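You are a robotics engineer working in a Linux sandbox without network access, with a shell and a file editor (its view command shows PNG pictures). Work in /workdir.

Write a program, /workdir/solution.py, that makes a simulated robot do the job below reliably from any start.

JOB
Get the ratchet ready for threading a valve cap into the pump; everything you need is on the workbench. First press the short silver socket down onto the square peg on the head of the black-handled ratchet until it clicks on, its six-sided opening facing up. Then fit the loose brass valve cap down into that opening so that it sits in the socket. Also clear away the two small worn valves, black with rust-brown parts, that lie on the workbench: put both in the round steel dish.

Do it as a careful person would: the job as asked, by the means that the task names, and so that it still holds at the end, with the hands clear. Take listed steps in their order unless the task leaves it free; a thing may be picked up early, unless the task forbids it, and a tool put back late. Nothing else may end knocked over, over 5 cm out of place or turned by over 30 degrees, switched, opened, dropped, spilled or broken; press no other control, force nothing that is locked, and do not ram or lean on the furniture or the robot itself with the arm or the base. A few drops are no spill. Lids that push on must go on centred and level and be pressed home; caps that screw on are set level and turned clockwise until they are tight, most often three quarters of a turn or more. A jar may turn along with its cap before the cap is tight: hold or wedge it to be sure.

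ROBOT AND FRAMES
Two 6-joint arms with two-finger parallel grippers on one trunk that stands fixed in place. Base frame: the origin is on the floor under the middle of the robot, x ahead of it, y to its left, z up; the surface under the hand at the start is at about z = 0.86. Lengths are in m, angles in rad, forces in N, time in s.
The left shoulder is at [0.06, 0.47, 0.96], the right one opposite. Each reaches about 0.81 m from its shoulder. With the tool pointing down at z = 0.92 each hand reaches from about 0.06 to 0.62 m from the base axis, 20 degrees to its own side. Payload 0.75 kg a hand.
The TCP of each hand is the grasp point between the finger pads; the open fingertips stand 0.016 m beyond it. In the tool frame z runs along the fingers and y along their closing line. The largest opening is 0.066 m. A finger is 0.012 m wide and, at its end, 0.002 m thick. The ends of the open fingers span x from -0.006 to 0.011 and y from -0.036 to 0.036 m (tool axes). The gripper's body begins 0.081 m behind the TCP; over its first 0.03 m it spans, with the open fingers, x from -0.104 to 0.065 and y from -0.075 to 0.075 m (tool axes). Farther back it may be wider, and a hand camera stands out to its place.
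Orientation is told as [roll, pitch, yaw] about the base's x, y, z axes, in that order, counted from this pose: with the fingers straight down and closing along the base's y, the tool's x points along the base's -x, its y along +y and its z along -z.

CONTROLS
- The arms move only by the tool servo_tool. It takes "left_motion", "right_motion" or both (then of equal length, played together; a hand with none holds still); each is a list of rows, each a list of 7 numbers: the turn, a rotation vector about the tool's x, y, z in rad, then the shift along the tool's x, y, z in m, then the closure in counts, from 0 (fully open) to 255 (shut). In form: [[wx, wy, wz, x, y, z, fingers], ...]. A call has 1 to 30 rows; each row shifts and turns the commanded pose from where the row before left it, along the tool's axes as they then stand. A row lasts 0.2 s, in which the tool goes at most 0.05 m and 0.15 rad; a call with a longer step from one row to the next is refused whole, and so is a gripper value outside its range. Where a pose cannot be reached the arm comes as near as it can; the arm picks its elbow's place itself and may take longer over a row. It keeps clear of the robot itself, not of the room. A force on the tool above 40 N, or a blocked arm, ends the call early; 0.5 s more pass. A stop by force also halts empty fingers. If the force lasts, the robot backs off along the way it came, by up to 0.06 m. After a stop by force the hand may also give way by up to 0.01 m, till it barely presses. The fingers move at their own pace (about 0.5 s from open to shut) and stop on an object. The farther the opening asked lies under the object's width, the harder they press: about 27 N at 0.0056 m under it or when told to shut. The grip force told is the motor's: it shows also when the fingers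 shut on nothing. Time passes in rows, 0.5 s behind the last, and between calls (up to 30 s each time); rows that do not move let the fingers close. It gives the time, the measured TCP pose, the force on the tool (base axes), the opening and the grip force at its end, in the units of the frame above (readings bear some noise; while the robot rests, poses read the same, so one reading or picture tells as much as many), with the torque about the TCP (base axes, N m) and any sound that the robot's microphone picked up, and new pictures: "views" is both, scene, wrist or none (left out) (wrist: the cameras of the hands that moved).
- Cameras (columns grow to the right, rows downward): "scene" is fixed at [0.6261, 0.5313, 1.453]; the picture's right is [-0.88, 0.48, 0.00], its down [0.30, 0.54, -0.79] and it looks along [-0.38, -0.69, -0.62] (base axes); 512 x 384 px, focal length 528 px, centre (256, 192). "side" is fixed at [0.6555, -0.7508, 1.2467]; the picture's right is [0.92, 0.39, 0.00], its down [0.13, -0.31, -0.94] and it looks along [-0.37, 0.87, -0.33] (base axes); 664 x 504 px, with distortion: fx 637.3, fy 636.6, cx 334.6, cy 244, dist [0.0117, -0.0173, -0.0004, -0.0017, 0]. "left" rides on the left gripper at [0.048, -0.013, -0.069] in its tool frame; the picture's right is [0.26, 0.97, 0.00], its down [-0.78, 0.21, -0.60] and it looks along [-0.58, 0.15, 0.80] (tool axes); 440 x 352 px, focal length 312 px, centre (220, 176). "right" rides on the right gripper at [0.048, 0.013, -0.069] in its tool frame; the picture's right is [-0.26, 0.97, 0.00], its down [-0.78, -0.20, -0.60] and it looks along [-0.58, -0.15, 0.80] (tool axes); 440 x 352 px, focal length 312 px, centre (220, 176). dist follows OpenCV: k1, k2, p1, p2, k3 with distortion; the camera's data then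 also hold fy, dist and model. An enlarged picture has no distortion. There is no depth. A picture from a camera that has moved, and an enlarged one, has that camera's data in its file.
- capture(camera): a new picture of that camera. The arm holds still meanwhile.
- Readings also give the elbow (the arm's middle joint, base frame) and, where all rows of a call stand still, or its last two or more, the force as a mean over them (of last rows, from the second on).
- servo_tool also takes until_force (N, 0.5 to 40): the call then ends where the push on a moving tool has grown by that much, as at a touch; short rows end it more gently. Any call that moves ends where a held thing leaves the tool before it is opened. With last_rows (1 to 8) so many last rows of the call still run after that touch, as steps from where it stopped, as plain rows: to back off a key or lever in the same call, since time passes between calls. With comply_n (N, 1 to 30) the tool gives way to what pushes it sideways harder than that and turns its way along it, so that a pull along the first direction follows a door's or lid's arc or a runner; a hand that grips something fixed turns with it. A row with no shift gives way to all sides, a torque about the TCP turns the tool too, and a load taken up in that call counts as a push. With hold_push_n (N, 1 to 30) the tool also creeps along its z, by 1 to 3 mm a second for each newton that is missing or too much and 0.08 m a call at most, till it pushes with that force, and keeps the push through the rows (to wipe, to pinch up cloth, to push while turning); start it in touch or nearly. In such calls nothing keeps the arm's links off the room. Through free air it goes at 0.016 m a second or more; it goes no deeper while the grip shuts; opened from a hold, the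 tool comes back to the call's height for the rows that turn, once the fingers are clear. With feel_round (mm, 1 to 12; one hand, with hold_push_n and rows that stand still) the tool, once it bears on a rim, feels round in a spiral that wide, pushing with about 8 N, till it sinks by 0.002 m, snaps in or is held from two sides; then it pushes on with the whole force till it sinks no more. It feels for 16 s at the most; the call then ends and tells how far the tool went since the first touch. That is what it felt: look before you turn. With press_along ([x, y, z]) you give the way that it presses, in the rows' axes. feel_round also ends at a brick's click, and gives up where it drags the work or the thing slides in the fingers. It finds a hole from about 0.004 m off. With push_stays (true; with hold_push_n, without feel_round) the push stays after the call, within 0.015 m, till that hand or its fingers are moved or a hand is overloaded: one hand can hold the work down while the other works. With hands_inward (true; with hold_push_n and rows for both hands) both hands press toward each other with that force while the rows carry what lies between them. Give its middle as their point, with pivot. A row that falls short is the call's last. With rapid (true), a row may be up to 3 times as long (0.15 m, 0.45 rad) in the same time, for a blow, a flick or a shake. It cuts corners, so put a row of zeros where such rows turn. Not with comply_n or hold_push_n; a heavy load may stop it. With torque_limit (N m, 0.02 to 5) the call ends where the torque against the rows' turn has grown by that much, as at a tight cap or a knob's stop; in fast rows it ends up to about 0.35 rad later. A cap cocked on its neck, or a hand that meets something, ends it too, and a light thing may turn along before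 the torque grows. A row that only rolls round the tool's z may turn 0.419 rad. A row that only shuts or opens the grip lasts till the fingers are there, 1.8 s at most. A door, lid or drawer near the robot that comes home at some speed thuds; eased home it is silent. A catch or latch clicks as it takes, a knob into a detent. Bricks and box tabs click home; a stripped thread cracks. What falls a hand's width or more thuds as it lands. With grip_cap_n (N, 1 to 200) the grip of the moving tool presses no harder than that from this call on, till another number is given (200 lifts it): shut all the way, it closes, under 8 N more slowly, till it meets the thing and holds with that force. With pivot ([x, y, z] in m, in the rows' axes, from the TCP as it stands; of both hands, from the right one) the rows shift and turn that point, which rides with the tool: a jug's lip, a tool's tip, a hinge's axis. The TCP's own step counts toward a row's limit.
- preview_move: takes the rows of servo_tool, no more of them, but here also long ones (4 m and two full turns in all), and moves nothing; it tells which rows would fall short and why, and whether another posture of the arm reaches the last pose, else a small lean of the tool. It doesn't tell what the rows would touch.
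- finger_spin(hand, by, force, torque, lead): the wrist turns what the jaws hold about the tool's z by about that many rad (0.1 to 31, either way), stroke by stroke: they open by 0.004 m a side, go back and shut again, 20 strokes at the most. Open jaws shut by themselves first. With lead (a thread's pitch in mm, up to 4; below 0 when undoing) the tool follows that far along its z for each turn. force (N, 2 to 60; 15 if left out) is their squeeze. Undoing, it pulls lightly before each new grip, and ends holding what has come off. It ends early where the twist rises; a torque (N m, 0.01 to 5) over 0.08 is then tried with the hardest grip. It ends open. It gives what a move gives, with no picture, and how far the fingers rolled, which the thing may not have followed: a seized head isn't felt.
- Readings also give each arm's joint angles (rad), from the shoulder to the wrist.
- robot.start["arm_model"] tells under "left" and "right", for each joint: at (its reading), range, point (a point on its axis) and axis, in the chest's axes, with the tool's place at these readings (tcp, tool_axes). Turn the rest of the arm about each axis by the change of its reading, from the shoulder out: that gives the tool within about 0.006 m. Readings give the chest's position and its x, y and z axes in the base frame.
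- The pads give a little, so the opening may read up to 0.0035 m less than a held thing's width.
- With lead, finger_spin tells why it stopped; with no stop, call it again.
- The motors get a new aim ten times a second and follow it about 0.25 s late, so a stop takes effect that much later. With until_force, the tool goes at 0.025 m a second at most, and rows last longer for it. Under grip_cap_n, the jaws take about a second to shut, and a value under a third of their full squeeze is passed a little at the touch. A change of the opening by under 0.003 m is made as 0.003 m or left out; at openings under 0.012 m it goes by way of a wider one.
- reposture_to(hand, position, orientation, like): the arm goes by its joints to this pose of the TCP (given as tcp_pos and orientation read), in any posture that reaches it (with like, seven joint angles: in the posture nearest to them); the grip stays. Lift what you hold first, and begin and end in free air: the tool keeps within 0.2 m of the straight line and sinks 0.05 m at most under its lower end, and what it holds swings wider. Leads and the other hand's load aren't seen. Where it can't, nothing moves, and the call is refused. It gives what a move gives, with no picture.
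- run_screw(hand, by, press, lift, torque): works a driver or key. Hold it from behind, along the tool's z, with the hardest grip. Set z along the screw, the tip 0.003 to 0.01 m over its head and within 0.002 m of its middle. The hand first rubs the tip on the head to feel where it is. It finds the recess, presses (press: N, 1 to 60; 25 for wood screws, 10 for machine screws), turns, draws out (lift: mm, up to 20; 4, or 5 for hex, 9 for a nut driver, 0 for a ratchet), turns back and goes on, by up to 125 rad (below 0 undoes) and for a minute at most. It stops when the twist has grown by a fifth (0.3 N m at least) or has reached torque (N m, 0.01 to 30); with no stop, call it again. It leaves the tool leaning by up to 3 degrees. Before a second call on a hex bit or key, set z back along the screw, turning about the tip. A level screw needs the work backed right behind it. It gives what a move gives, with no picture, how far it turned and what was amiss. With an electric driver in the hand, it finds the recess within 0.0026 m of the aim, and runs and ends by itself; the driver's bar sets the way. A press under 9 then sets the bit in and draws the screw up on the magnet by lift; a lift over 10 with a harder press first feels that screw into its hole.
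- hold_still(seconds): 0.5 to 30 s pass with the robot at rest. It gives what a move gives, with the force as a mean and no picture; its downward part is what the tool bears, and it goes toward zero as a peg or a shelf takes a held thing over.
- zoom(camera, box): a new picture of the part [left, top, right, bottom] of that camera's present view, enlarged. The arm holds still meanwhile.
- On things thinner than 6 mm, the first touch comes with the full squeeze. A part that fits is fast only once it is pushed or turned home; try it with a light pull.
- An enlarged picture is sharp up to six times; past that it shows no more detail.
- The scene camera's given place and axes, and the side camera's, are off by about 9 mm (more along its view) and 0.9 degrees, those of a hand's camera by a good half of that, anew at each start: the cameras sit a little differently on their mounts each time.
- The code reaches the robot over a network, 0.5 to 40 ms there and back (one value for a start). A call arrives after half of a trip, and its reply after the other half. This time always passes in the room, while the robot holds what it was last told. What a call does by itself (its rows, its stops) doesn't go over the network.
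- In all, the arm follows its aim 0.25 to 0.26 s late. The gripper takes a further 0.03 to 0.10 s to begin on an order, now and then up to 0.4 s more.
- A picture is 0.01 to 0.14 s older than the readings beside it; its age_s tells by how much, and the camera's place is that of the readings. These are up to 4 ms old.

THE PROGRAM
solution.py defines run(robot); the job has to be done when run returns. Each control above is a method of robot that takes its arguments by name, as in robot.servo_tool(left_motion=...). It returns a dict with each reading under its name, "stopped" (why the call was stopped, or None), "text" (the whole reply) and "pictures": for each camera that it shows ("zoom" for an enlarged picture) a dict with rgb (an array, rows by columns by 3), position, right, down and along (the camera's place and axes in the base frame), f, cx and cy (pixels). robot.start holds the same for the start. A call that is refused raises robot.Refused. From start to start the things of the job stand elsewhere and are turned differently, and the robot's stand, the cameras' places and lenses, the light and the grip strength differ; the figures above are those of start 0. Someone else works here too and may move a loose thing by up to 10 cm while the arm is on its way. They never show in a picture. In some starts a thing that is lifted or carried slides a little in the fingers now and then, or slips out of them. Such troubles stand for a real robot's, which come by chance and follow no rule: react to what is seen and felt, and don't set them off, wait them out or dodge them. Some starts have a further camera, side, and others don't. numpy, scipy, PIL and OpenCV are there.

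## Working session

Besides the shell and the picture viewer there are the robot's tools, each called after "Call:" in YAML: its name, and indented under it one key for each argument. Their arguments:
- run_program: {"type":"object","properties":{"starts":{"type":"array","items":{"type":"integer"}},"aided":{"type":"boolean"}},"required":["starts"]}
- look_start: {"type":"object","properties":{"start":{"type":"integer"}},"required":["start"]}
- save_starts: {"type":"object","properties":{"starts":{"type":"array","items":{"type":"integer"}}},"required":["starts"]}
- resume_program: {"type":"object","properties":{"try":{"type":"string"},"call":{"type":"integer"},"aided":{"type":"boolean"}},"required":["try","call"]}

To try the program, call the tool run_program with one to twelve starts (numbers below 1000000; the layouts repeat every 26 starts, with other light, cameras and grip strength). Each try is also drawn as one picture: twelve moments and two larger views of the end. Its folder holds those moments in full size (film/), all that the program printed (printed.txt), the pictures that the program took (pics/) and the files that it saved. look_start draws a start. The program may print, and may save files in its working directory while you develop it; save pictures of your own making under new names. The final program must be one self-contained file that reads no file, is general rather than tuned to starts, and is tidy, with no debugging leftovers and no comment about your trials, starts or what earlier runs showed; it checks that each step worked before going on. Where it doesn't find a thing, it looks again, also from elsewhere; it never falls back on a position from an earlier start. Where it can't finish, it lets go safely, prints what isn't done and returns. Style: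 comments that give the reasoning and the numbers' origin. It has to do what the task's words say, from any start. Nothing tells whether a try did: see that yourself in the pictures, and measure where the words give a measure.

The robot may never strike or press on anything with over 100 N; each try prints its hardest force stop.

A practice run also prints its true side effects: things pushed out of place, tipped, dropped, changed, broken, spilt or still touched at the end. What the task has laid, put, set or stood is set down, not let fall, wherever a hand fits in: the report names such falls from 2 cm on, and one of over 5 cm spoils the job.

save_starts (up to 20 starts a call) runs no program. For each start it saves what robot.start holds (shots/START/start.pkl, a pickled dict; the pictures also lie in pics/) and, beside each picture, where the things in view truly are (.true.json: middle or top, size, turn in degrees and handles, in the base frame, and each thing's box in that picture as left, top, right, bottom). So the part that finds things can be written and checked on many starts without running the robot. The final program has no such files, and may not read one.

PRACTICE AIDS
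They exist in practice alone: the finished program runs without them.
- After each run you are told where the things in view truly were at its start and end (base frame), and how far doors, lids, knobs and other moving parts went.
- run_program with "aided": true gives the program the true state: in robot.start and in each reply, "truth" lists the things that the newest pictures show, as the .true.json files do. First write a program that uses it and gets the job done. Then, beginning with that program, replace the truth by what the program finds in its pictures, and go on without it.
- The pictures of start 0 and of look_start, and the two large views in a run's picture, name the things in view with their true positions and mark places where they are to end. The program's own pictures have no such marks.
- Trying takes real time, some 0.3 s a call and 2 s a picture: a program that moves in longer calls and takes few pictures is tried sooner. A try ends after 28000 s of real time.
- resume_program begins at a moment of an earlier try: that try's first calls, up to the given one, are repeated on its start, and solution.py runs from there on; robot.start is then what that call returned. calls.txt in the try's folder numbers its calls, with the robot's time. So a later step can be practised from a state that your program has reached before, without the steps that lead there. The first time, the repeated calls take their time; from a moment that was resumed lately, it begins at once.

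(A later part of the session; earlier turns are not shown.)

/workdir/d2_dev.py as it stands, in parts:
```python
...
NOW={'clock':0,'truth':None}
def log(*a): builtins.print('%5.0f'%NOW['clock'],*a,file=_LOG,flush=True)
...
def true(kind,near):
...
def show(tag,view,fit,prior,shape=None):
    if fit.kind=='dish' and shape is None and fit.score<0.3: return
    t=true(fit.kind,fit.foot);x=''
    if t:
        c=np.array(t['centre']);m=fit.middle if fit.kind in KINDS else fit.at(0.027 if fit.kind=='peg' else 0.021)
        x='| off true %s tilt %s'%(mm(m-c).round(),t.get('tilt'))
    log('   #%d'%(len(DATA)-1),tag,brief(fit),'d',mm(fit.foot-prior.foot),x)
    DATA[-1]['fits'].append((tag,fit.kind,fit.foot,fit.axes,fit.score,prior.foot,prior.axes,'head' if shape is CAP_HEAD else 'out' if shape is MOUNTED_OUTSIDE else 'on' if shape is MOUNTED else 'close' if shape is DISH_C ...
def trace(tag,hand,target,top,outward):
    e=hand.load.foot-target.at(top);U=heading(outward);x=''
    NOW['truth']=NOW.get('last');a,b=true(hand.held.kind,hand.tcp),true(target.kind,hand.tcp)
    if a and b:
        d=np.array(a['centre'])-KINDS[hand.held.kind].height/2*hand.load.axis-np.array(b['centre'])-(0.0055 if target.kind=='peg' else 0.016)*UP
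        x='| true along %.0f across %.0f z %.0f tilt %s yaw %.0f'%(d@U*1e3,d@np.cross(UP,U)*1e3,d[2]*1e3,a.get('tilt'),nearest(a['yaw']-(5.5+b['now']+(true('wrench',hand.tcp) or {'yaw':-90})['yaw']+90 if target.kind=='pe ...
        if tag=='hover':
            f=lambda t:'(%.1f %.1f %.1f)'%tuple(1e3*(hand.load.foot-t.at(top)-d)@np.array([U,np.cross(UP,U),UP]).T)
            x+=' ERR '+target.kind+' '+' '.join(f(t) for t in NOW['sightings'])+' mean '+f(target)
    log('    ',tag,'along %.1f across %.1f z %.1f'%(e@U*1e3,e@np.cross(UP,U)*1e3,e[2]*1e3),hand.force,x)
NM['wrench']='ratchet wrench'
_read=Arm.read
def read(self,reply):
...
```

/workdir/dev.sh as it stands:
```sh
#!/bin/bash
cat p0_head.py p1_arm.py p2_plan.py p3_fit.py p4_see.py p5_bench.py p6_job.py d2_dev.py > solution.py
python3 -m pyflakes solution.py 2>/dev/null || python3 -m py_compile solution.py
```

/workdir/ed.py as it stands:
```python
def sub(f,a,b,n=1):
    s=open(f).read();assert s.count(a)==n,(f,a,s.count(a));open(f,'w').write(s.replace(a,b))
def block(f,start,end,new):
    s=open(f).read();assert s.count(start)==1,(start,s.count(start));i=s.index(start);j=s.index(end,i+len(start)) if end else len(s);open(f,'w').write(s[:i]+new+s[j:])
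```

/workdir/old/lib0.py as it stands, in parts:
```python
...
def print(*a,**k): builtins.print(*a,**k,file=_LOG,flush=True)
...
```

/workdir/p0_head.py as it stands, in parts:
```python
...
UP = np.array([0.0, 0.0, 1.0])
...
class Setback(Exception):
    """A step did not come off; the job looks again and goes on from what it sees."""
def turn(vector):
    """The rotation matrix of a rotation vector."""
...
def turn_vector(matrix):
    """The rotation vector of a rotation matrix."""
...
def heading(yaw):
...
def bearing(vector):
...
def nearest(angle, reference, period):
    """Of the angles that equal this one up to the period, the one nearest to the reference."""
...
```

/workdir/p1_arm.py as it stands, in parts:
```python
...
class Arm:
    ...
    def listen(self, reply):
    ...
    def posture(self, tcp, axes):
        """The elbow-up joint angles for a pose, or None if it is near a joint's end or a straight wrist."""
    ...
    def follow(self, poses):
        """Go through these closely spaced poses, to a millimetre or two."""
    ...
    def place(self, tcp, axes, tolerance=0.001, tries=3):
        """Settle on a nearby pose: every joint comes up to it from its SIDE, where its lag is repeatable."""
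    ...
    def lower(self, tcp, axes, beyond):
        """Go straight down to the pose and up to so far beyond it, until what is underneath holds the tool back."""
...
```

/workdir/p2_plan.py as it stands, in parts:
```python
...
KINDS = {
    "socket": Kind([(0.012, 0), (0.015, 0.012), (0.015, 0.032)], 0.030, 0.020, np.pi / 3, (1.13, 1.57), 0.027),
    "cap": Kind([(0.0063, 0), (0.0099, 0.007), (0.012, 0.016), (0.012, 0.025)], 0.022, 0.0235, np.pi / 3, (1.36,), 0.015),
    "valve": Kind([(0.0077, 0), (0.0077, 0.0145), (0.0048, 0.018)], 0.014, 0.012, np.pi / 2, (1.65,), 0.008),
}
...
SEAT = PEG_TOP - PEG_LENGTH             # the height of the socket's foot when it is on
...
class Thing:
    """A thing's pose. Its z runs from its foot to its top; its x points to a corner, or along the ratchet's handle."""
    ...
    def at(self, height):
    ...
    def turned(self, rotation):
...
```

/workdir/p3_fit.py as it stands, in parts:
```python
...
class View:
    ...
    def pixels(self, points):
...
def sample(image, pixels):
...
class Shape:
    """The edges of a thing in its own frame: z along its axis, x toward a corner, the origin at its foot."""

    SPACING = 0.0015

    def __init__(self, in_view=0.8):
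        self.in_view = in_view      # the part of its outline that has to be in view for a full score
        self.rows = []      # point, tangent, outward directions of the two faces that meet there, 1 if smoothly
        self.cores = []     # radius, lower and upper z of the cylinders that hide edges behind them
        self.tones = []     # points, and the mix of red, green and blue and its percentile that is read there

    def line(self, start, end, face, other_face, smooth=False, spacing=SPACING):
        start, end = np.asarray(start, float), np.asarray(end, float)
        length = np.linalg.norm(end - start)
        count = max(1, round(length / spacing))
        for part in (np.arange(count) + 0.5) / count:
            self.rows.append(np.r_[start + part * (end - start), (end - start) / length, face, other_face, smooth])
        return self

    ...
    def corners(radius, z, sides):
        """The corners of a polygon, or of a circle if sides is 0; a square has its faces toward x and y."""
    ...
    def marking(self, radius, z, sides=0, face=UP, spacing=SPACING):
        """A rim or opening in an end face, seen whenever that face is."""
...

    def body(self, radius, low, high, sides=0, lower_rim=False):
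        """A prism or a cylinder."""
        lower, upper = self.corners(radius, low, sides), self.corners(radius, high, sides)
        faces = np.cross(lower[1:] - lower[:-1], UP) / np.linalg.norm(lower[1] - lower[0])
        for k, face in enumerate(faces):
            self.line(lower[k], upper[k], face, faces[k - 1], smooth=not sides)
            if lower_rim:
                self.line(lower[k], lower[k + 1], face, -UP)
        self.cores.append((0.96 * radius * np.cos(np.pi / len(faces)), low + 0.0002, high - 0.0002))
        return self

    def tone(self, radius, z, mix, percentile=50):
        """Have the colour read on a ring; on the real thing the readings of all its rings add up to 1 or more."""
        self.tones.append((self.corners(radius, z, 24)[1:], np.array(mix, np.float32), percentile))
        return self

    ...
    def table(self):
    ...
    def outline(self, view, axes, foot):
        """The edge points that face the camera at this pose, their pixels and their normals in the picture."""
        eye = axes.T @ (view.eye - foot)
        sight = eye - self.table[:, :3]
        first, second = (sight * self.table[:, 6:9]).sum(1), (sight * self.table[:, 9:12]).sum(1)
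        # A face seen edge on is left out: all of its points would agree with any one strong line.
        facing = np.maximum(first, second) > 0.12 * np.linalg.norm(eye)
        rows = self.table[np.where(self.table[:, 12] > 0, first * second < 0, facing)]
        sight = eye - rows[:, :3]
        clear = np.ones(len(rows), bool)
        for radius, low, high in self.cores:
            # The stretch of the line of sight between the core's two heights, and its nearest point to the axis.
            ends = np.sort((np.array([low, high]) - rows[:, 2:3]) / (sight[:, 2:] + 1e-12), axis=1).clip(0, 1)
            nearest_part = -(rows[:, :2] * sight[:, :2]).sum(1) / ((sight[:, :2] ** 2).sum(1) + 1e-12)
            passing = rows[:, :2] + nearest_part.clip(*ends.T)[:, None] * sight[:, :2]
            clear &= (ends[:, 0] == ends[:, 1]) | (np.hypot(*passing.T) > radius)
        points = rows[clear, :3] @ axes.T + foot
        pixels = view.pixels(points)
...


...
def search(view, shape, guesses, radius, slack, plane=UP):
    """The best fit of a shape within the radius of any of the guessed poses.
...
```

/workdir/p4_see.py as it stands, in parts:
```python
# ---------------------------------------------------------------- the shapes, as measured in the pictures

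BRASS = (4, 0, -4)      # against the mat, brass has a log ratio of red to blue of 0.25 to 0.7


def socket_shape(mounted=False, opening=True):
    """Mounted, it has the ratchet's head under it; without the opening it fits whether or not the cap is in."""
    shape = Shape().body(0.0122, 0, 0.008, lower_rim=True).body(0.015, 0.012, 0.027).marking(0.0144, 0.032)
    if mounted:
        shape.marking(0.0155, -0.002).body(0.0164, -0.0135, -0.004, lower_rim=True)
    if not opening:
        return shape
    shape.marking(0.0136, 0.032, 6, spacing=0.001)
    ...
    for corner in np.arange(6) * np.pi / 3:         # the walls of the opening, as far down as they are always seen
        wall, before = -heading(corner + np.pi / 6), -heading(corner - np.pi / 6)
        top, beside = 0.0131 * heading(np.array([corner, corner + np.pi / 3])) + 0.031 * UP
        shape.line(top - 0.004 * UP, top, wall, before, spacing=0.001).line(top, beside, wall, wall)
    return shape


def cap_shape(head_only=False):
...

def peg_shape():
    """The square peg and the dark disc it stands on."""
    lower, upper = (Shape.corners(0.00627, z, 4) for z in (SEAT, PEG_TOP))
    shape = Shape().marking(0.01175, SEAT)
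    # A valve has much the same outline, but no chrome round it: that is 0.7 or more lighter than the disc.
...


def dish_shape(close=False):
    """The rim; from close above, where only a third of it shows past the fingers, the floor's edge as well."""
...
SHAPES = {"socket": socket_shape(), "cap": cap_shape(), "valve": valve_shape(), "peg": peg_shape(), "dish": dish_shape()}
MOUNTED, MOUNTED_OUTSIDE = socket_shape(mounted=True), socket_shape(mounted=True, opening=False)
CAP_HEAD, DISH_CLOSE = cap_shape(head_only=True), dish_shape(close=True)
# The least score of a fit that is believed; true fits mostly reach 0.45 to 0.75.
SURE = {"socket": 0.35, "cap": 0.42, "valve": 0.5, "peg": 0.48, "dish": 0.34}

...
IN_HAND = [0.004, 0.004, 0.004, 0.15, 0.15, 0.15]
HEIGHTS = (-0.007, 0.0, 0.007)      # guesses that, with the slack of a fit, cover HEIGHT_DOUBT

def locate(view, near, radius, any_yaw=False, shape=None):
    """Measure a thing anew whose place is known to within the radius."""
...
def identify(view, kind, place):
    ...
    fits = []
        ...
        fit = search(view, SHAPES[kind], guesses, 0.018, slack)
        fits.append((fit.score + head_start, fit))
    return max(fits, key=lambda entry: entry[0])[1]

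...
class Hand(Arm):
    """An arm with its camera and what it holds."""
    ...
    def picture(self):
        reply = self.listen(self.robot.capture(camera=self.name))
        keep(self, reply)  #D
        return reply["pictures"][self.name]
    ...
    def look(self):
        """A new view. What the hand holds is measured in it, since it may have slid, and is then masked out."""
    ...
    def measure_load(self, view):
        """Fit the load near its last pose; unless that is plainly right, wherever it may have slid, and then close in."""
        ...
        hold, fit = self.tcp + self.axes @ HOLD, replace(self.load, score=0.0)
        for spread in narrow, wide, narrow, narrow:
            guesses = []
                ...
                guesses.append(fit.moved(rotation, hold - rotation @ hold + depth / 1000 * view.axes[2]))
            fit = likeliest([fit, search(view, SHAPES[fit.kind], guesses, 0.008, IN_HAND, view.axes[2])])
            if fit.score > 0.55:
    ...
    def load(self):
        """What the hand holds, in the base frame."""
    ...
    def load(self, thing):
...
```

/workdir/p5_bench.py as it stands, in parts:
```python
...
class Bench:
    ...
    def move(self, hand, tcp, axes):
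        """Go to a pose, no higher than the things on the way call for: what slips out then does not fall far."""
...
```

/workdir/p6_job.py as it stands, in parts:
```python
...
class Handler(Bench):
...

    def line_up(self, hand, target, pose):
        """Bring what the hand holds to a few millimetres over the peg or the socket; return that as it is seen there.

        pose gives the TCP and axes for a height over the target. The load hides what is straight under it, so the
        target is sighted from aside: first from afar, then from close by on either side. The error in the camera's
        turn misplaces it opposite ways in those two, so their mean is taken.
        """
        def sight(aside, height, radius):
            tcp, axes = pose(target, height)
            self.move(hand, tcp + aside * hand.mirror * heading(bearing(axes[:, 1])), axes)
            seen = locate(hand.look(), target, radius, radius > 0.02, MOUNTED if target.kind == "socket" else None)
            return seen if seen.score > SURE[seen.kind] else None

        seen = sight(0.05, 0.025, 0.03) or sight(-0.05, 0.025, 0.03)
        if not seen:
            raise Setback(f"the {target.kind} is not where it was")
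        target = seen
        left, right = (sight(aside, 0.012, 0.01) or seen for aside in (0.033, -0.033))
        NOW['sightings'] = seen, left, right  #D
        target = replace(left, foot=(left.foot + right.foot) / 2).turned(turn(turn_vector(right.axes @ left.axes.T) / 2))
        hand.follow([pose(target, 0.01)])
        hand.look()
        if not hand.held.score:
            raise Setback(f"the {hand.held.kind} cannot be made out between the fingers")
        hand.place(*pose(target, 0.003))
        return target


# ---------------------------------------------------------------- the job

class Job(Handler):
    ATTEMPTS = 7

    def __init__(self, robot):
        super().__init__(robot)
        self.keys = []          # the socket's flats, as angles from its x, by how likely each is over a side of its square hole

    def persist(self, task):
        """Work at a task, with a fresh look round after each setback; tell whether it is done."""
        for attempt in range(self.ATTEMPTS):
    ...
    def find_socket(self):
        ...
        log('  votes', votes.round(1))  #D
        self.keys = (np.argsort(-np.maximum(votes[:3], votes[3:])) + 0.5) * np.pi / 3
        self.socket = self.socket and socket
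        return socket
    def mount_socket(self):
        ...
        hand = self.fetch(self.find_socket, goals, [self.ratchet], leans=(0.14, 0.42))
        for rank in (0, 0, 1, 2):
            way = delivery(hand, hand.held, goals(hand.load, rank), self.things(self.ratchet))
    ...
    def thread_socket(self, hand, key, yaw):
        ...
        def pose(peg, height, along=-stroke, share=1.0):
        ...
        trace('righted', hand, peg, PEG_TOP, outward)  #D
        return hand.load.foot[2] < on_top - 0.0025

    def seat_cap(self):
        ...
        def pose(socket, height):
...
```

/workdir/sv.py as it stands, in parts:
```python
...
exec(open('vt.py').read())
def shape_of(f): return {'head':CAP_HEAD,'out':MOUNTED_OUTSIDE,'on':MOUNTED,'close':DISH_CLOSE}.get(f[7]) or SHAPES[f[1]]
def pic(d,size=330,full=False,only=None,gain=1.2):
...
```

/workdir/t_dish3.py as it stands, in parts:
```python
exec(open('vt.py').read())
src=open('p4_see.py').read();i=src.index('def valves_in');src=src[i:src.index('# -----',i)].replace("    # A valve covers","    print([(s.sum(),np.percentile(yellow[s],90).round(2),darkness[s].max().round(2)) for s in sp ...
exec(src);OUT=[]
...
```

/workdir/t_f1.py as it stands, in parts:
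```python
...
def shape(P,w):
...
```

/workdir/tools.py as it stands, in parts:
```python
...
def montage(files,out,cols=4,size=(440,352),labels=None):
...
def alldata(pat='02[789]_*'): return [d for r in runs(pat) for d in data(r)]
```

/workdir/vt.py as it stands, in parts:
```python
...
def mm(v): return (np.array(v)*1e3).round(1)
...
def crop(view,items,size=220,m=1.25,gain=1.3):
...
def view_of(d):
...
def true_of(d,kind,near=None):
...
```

View /workdir/m.png

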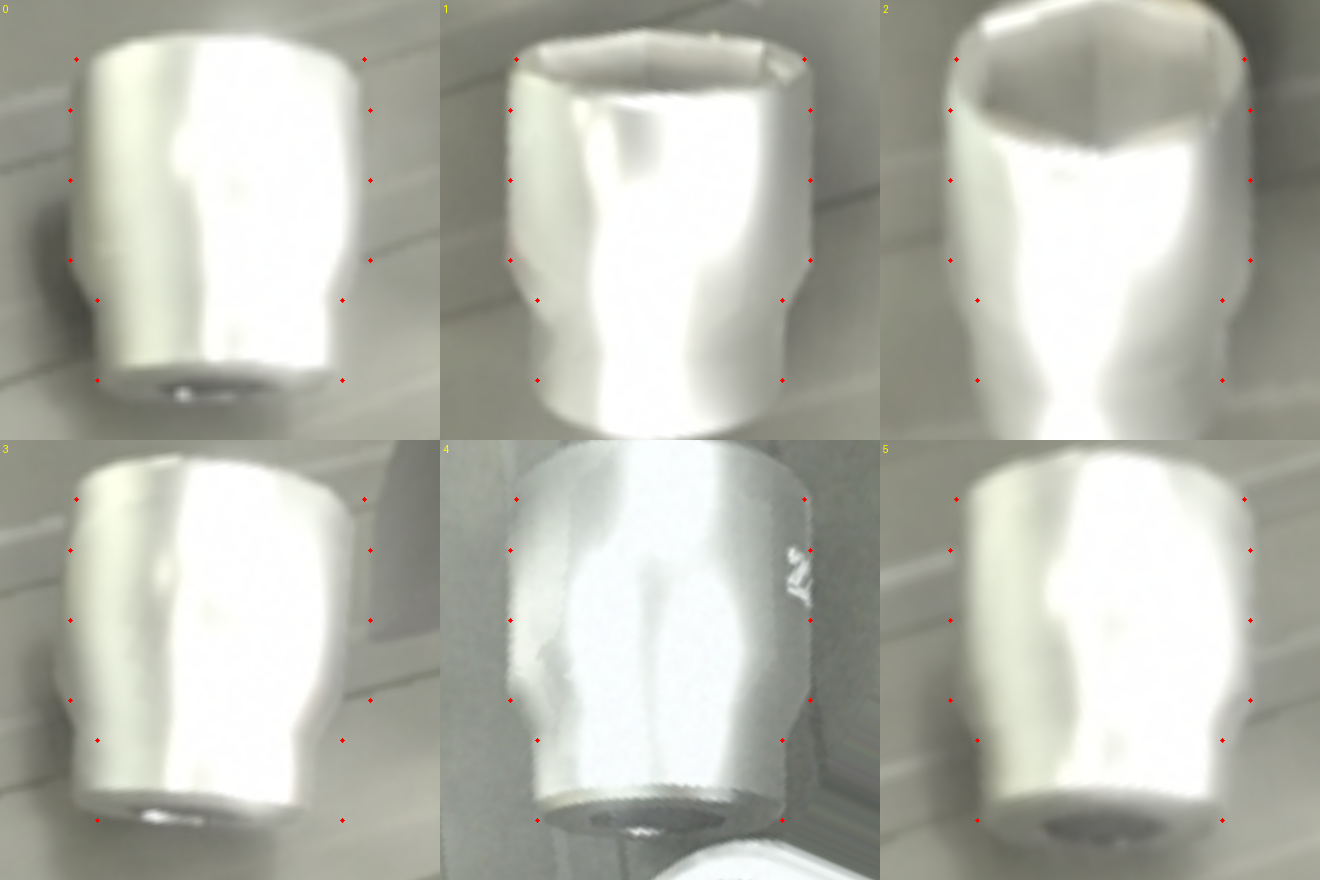

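```bash
cd /workdir && python3 - <<'EOF'
from ed import *
sub('p3_fit.py','''    SPACING = 0.0015

''','''    SPACING = 0.0015
    EITHER, ONE, BOTH = range(3)    # which of an edge's two faces have to face the camera for it to show

''')
sub('p3_fit.py','outward directions of the two faces that meet there, 1 if smoothly','outward directions of two faces, and which of them it takes')
sub('p3_fit.py','other_face, smooth=False, spacing=SPACING','other_face, takes=EITHER, spacing=SPACING')
sub('p3_fit.py','face, other_face, smooth])','face, other_face, takes])')
block('p3_fit.py','    def body(self','    def tone(self','''    def body(self, radius, low, high, sides=0, flare=0.0, rims=()):
        """A prism, or a round body that widens by the flare; rims names the ends that have a sharp edge, 0 or 1."""
        ends = lower, upper = self.corners(radius, low, sides), self.corners(radius + flare, high, sides)
        faces = np.cross(lower[1:] - lower[:-1], upper[:-1] - lower[:-1])
        faces /= np.linalg.norm(faces[0])
        for k, face in enumerate(faces):
            self.line(lower[k], upper[k], face, faces[k - 1], self.EITHER if sides else self.ONE)
            for end in rims:
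                self.line(ends[end][k], ends[end][k + 1], face, UP if end else -UP)
        self.cores.append((0.96 * radius * np.cos(np.pi / len(faces)), low + 0.0002, high - 0.0002))
        return self

''')
block('p3_fit.py','        facing = np.maximum(first, second)','        sight = eye - rows','''        least = 0.12 * np.linalg.norm(eye)
        rows = self.table[np.choose(self.table[:, 12].astype(int), [np.maximum(first, second) > least, first * second < 0,
                                                                     np.minimum(first, second) > least])]
''')
s=open('p4_see.py').read().replace('lower_rim=True','rims=[0]');open('p4_see.py','w').write(s)
block('p4_see.py','    shape = Shape().body(0.0122, 0, 0.008','    if mounted:','''    shape = Shape().body(0.0122, 0, 0.007, rims=[0]).body(0.0122, 0.007, 0.012, flare=0.0028).body(0.015, 0.012, 0.027)
    shape.body(0.015, 0.030, 0.032, flare=-0.0006, rims=[1]).cores.pop()    # this core would hide the opening
''')
block('p4_see.py','        wall, before = -heading(corner + np.pi / 6)','    return shape','''        top, beside = 0.0131 * heading(np.array([corner, corner + np.pi / 3])) + 0.031 * UP
        shape.line(top - 0.004 * UP, top, -heading(corner), UP, shape.BOTH, spacing=0.001)
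        shape.line(top, beside, -heading(corner + np.pi / 6), UP, shape.BOTH)
''')
EOF
python3 t_lie2.py
```

```text
17
```

View /workdir/m.png

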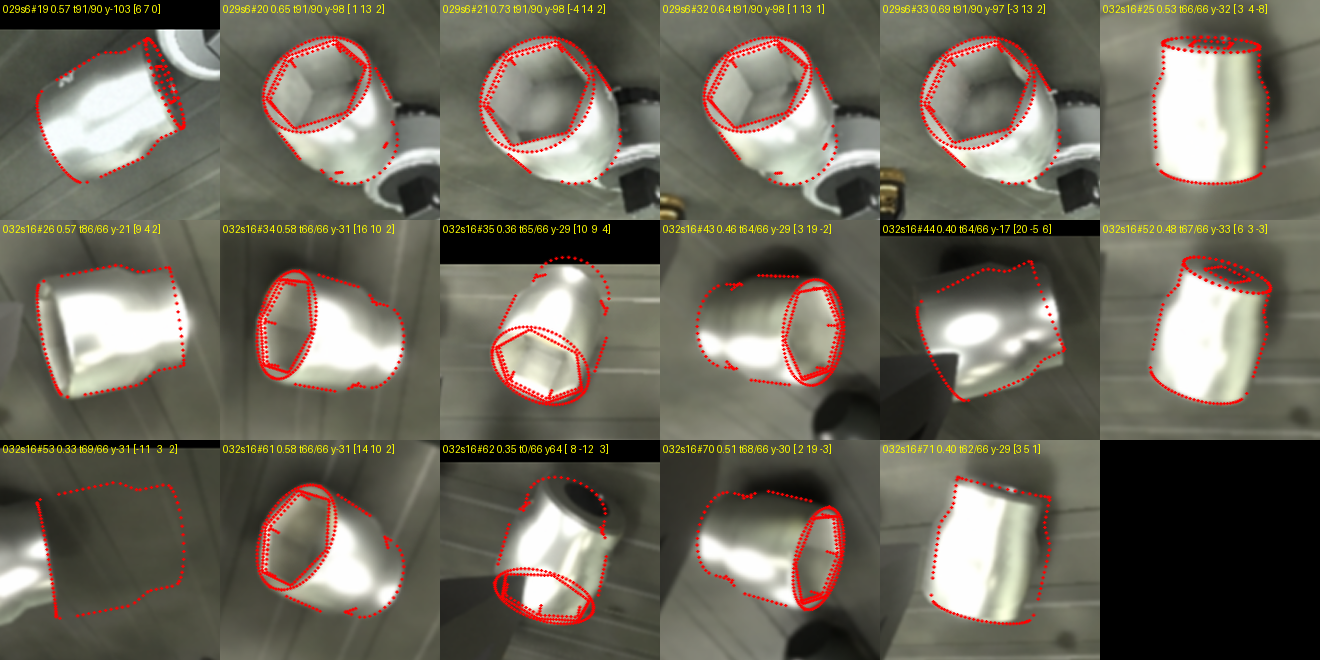

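```bash
cd /workdir && cat > t_tone.py <<'EOF'
exec(open('vt.py').read())
R=[]
for d in alldata('03[12]_*'):
    for f in d['fits']:
        if f[1]=='socket' and f[4]>0.45 and f[7]!='out':
            v=view_of(d);row=[]
            for r,z in((0.0144,0.032),(0.01,0.018)):
                px=v.pixels(Shape.corners(r,z,24)[1:]@f[3].T+f[2]);row.append(np.percentile(sample(v.tone_map,px[None])[0,:,2],85))
            R.append(row+[sum(row),f[0]=='load',d['id']])
A=np.array([r[:4] for r in R],float)
for l in(0,1): print(np.percentile(A[A[:,3]==l,:3],[0,2,10,50],axis=0).T)
print([(r[4],round(r[2],2)) for r in sorted(R,key=lambda r:r[2])[:6]])
EOF
python3 t_tone.py
```

```text
[[0.48 0.63 0.7  0.87]
 [0.3  0.34 0.44 0.73]
 [1.07 1.13 1.22 1.58]]
[[0.42 0.52 0.63 0.81]
 [0.27 0.32 0.41 0.59]
 [0.88 0.91 1.06 1.39]]
[('032s17#17', 0.88), ('031s8#42', 0.89), ('031s8#12', 0.92), ('031s8#14', 0.94), ('031s8#40', 1.01), ('031s8#41', 1.02)]
```

```bash
cd /workdir && python3 - <<'EOF'
from ed import *
sub('p4_see.py','''        shape.marking(0.0155, -0.002).body(0.0164, -0.0135, -0.004, rims=[0])
''','''        shape.marking(0.0155, -0.002).body(0.0164, -0.0135, -0.004, rims=[0])
    else:
        shape.tone(0.0144, 0.032, CHROME, 85).tone(0.01, 0.018, CHROME, 85)
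''')
sub('p4_see.py','''BRASS = (4, 0, -4)      # against the mat, brass has a log ratio of red to blue of 0.25 to 0.7
''','''BRASS = (4, 0, -4)      # against the mat, brass has a log ratio of red to blue of 0.25 to 0.7
CHROME = (0, 0, 1.25)   # and the highlights of chrome are lighter by 0.4 to 0.9
''')
sub('p4_see.py','''        fits.append((fit.score + head_start, fit))
''','''        detail = len(SHAPES[kind].outline(view, fit.axes, fit.foot)[0])     # a sparse outline fits by chance more easily
        fits.append(((fit.score + head_start) * detail ** 0.25, fit))
''')
EOF
python3 t_lie2.py
```

```text
17
```

View /workdir/m.png

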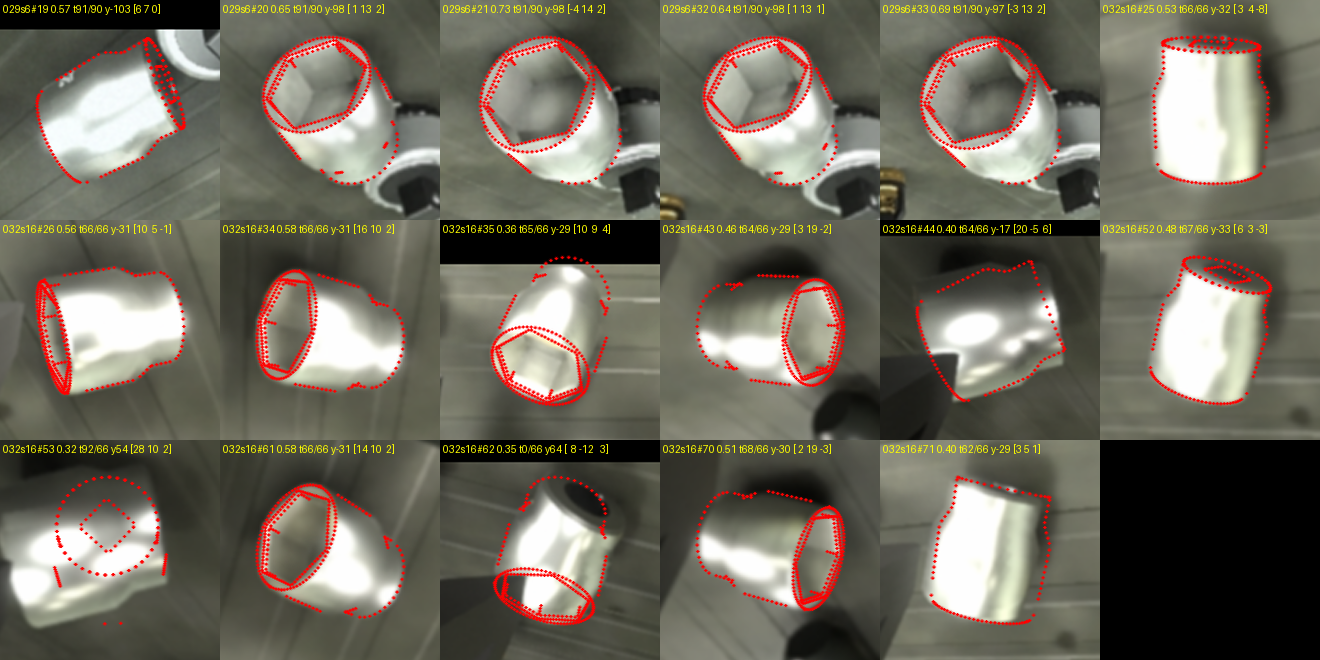

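```bash
cd /workdir && cat > t_load2.py <<'EOF'
exec(open('vt.py').read())
S=[];ims=[];lab=[]
for d in alldata('03[12]_*'):
    F=[f for f in d['fits'] if f[0]=='load']
    if not F or F[0][1]!='socket': continue
    h=Hand.__new__(Hand);h.tcp,h.axes,h.held=d['tcp'],d['axes'],Thing(*d['held']);v=view_of(d);h.measure_load(v);f=F[0]
    t=true_of(d,'socket');S.append([h.load.score,f[4],*mm(h.load.foot-f[2])])
    if h.load.score<0.5 or np.linalg.norm(h.load.foot-f[2])>0.002:
        ims.append(crop(v,[h.load],220,1.4,1.0));lab.append(d['id']+' %.2f (%.2f) t%.0f (%s)'%(h.load.score,f[4],np.degrees(h.load.tilt),t and t['tilt']))
print(len(S),np.percentile(S,[0,10,50,90,100],axis=0).T)
montage(ims[:18],'m.png',6,(220,220),lab)
EOF
python3 t_load2.py
```

```text
97 [[  0.     0.56   0.67   0.73   0.78]
 [  0.31   0.45   0.66   0.74   0.79]
 [ -3.8   -0.34   0.     0.1   11.1 ]
 [-10.7   -0.2    0.     0.14   4.2 ]
 [-15.    -1.54   0.     0.     1.5 ]]
```

View /workdir/m.png

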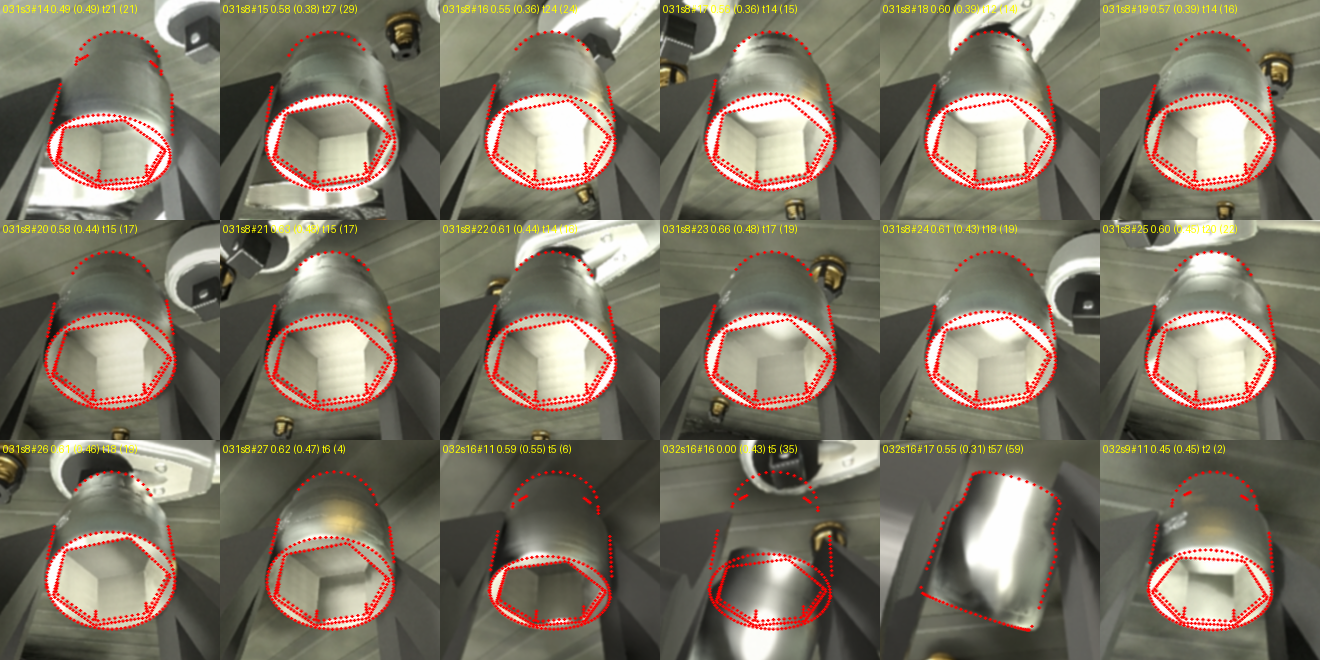

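```bash
cd /workdir && python3 - <<'EOF'
from ed import *
block('p4_see.py','def socket_shape','    if not opening:','''def head_shape(in_view):
    """The ratchet's head, from the foot of a socket that is on it."""
    return Shape(in_view).marking(0.0155, -0.002).body(0.0164, -0.0135, -0.004, rims=[0])


def socket_shape(mounted=False, opening=True, in_view=0.8):
    """Mounted, it has the ratchet's head under it; without the opening it fits whether or not the cap is in."""
    shape = head_shape(in_view) if mounted else Shape().tone(0.0144, 0.032, CHROME, 85).tone(0.01, 0.018, CHROME, 85)
    shape.body(0.0122, 0, 0.007, rims=[0]).body(0.0122, 0.007, 0.012, flare=0.0028).body(0.015, 0.012, 0.027)
    shape.body(0.015, 0.030, 0.032, flare=-0.0006, rims=[1]).cores.pop()    # this core would hide the opening
''')
sub('p4_see.py','def peg_shape():','def peg_shape(in_view=0.8):')
sub('p4_see.py','shape = Shape().marking(0.01175, SEAT)','shape = Shape(in_view).marking(0.01175, SEAT)')
sub('p4_see.py','''CAP_HEAD, DISH_CLOSE = cap_shape(head_only=True), dish_shape(close=True)
''','''CAP_HEAD, DISH_CLOSE = cap_shape(head_only=True), dish_shape(close=True)
HALF_HIDDEN = {"peg": peg_shape(0.4), "socket": socket_shape(mounted=True, in_view=0.4), "head": head_shape(0.4)}
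''')
sub('p4_see.py','SURE = {"socket": 0.35,','SURE = {"socket": 0.38,')
sub('p4_see.py','''        reply = self.listen(self.robot.capture(camera=self.name))
''','''        """A picture is older than the pose that comes with it, so the soft arm is first left to come to rest."""
        self.read(self.robot.hold_still(seconds=0.5))
        reply = self.listen(self.robot.capture(camera=self.name))
''')
sub('p4_see.py','''        for spread in narrow, wide, narrow, narrow:''','''        for spread, radius in (narrow, 0.008), (wide, 0.018), (narrow, 0.008), (narrow, 0.008):''')
sub('p4_see.py','guesses, 0.008, IN_HAND','guesses, radius, IN_HAND')
block('p6_job.py','    def line_up(self','# -------','''    def line_up(self, hand, target, pose):
        """Bring what the hand holds to a few millimetres over the peg or the socket; return that as it is seen there.

        pose gives the TCP and axes for a height over the target. The load hides much of what is straight under it,
        so the target is measured from aside: first from afar, then from close by on either side. The error in the
        camera's turn misplaces it opposite ways in those two, so their mean is taken, and trimmed from above.
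        """
        shape = HALF_HIDDEN[target.kind]

        def sight(aside, height, radius):
            tcp, axes = pose(target, height)
            ray = axes @ (hand.held.foot - self.EYE)    # drawing back along this keeps the target in the picture
            tcp = tcp + aside * hand.mirror * heading(bearing(axes[:, 1]))
            tcp -= height * ray * [1, 1, 0] / max(-ray[2], 0.6 * np.hypot(*ray[:2]))
            if hand.posture(tcp, axes) is None:
                return None
            self.move(hand, tcp, axes)
            seen = locate(hand.look(), target, radius, radius > 0.02, shape)
            return seen if seen.score > SURE[seen.kind] else None

        seen = sight(0.05, 0.022, 0.03) or sight(-0.05, 0.022, 0.03)
        if not seen:
            raise Setback(f"the {target.kind} is not where it was")
        target = seen
        left, right = (sight(aside, 0.012, 0.01) or seen for aside in (0.033, -0.033))
        target = replace(left, foot=(left.foot + right.foot) / 2).turned(turn(turn_vector(right.axes @ left.axes.T) / 2))
        NOW['sightings'] = seen, left, right, target  #D
        hand.follow([pose(target, 0.012)])
        view = hand.look()
        if not hand.held.score:
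            raise Setback(f"the {hand.held.kind} cannot be made out between the fingers")
        seen = search(view, shape, [target], 0.006, TRIM, view.axes[2])
        show('trim', view, seen, target, shape)  #D
        target = seen if seen.score > SURE[seen.kind] else target
        hand.place(*pose(target, 0.003))
        return target


''')
sub('p4_see.py','''HEIGHTS = (''','''TRIM = [0.002, 0.002, 0.002, 0.01, 0.01, 0.01]
HEIGHTS = (''')
sub('p6_job.py','''        return hand.load.foot[2] < on_top - 0.0025
''','''        if hand.load.foot[2] > on_top - 0.0025:
            return False
        # It would also have sunk beside the peg; then the ratchet's head is not right under it.
        view = hand.look()
        under = replace(hand.load, foot=hand.load.at(-0.004))
        head = search(view, HALF_HIDDEN["head"], [under], 0.015, TRIM, view.axes[2])
        show('head', view, head, under, HALF_HIDDEN["head"])  #D
        return True
''')
sub('p6_job.py','''        self.keys = []          # the socket's flats, as angles from its x, by how likely each is over a side of its square hole
''','''        self.keys = []          # the flats to try as lying over a side of the socket's square hole, as angles from its x
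''')
sub('p6_job.py','''        self.keys = (np.argsort(-np.maximum(votes[:3], votes[3:])) + 0.5) * np.pi / 3
''','''        ranking = (np.argsort(-np.maximum(votes[:3], votes[3:])) + 0.5) * np.pi / 3
        self.keys = ranking[[0, 0, 1, 2] if votes.max() > 1.5 else [0, 1, 2, 0]]
''')
sub('p6_job.py','for rank in (0, 0, 1, 2):','for rank in range(len(self.keys)):')
sub('d2_dev.py',"'head' if shape is CAP_HEAD else","'head' if shape is CAP_HEAD else 'ring' if shape is HALF_HIDDEN['head'] else 'on' if shape is HALF_HIDDEN['socket'] else")
sub('sv.py',"{'head':CAP_HEAD,","{'head':CAP_HEAD,'ring':HALF_HIDDEN['head'],")
block('d2_dev.py','def trace(','NM[\'wrench\']','''def trace(tag,hand,target,top,outward):
    U=heading(bearing(hand.axes[:,1])-np.pi/2 if target.kind!='peg' else outward);M=np.array([U,np.cross(UP,U),UP]).T;R=turn(np.cross(target.axis,UP));x=''
    e=1e3*(R@(hand.load.foot-target.at(top)))@M
    NOW['truth']=NOW.get('last');a,b=true(hand.held.kind,hand.tcp),true(target.kind,hand.tcp)
    if a and b:
        d=1e3*(np.array(a['centre'])-KINDS[hand.held.kind].height/2*(R@hand.load.axis)-np.array(b['centre'])-(0.0055 if target.kind=='peg' else 0.016)*UP)@M
        x='| true %.0f %.0f %.0f tilt %s yaw %.0f'%(*d,a.get('tilt'),nearest(a['yaw']-(5.5+b['now']+(true('wrench',hand.tcp) or {'yaw':-90})['yaw']+90 if target.kind=='peg' else b['yaw']),0,90 if target.kind=='peg' else 60))
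        if tag=='hover':
            f=lambda t:'(%.1f %.1f %.1f)'%tuple(1e3*(R@(hand.load.foot-t.at(top)))@M-d)
            x+=' ERR '+target.kind+' '+' '.join(f(t) for t in NOW['sightings'])+' final '+f(target)
    log('    ',tag,'%.1f %.1f %.1f'%tuple(e),x)
''')
EOF
./dev.sh && grep -n "def listen" -A3 p1_arm.py
```

```text
35:    def listen(self, reply):
36-        self.clicked |= "snap" in reply["text"]
37-        return reply
38-
```

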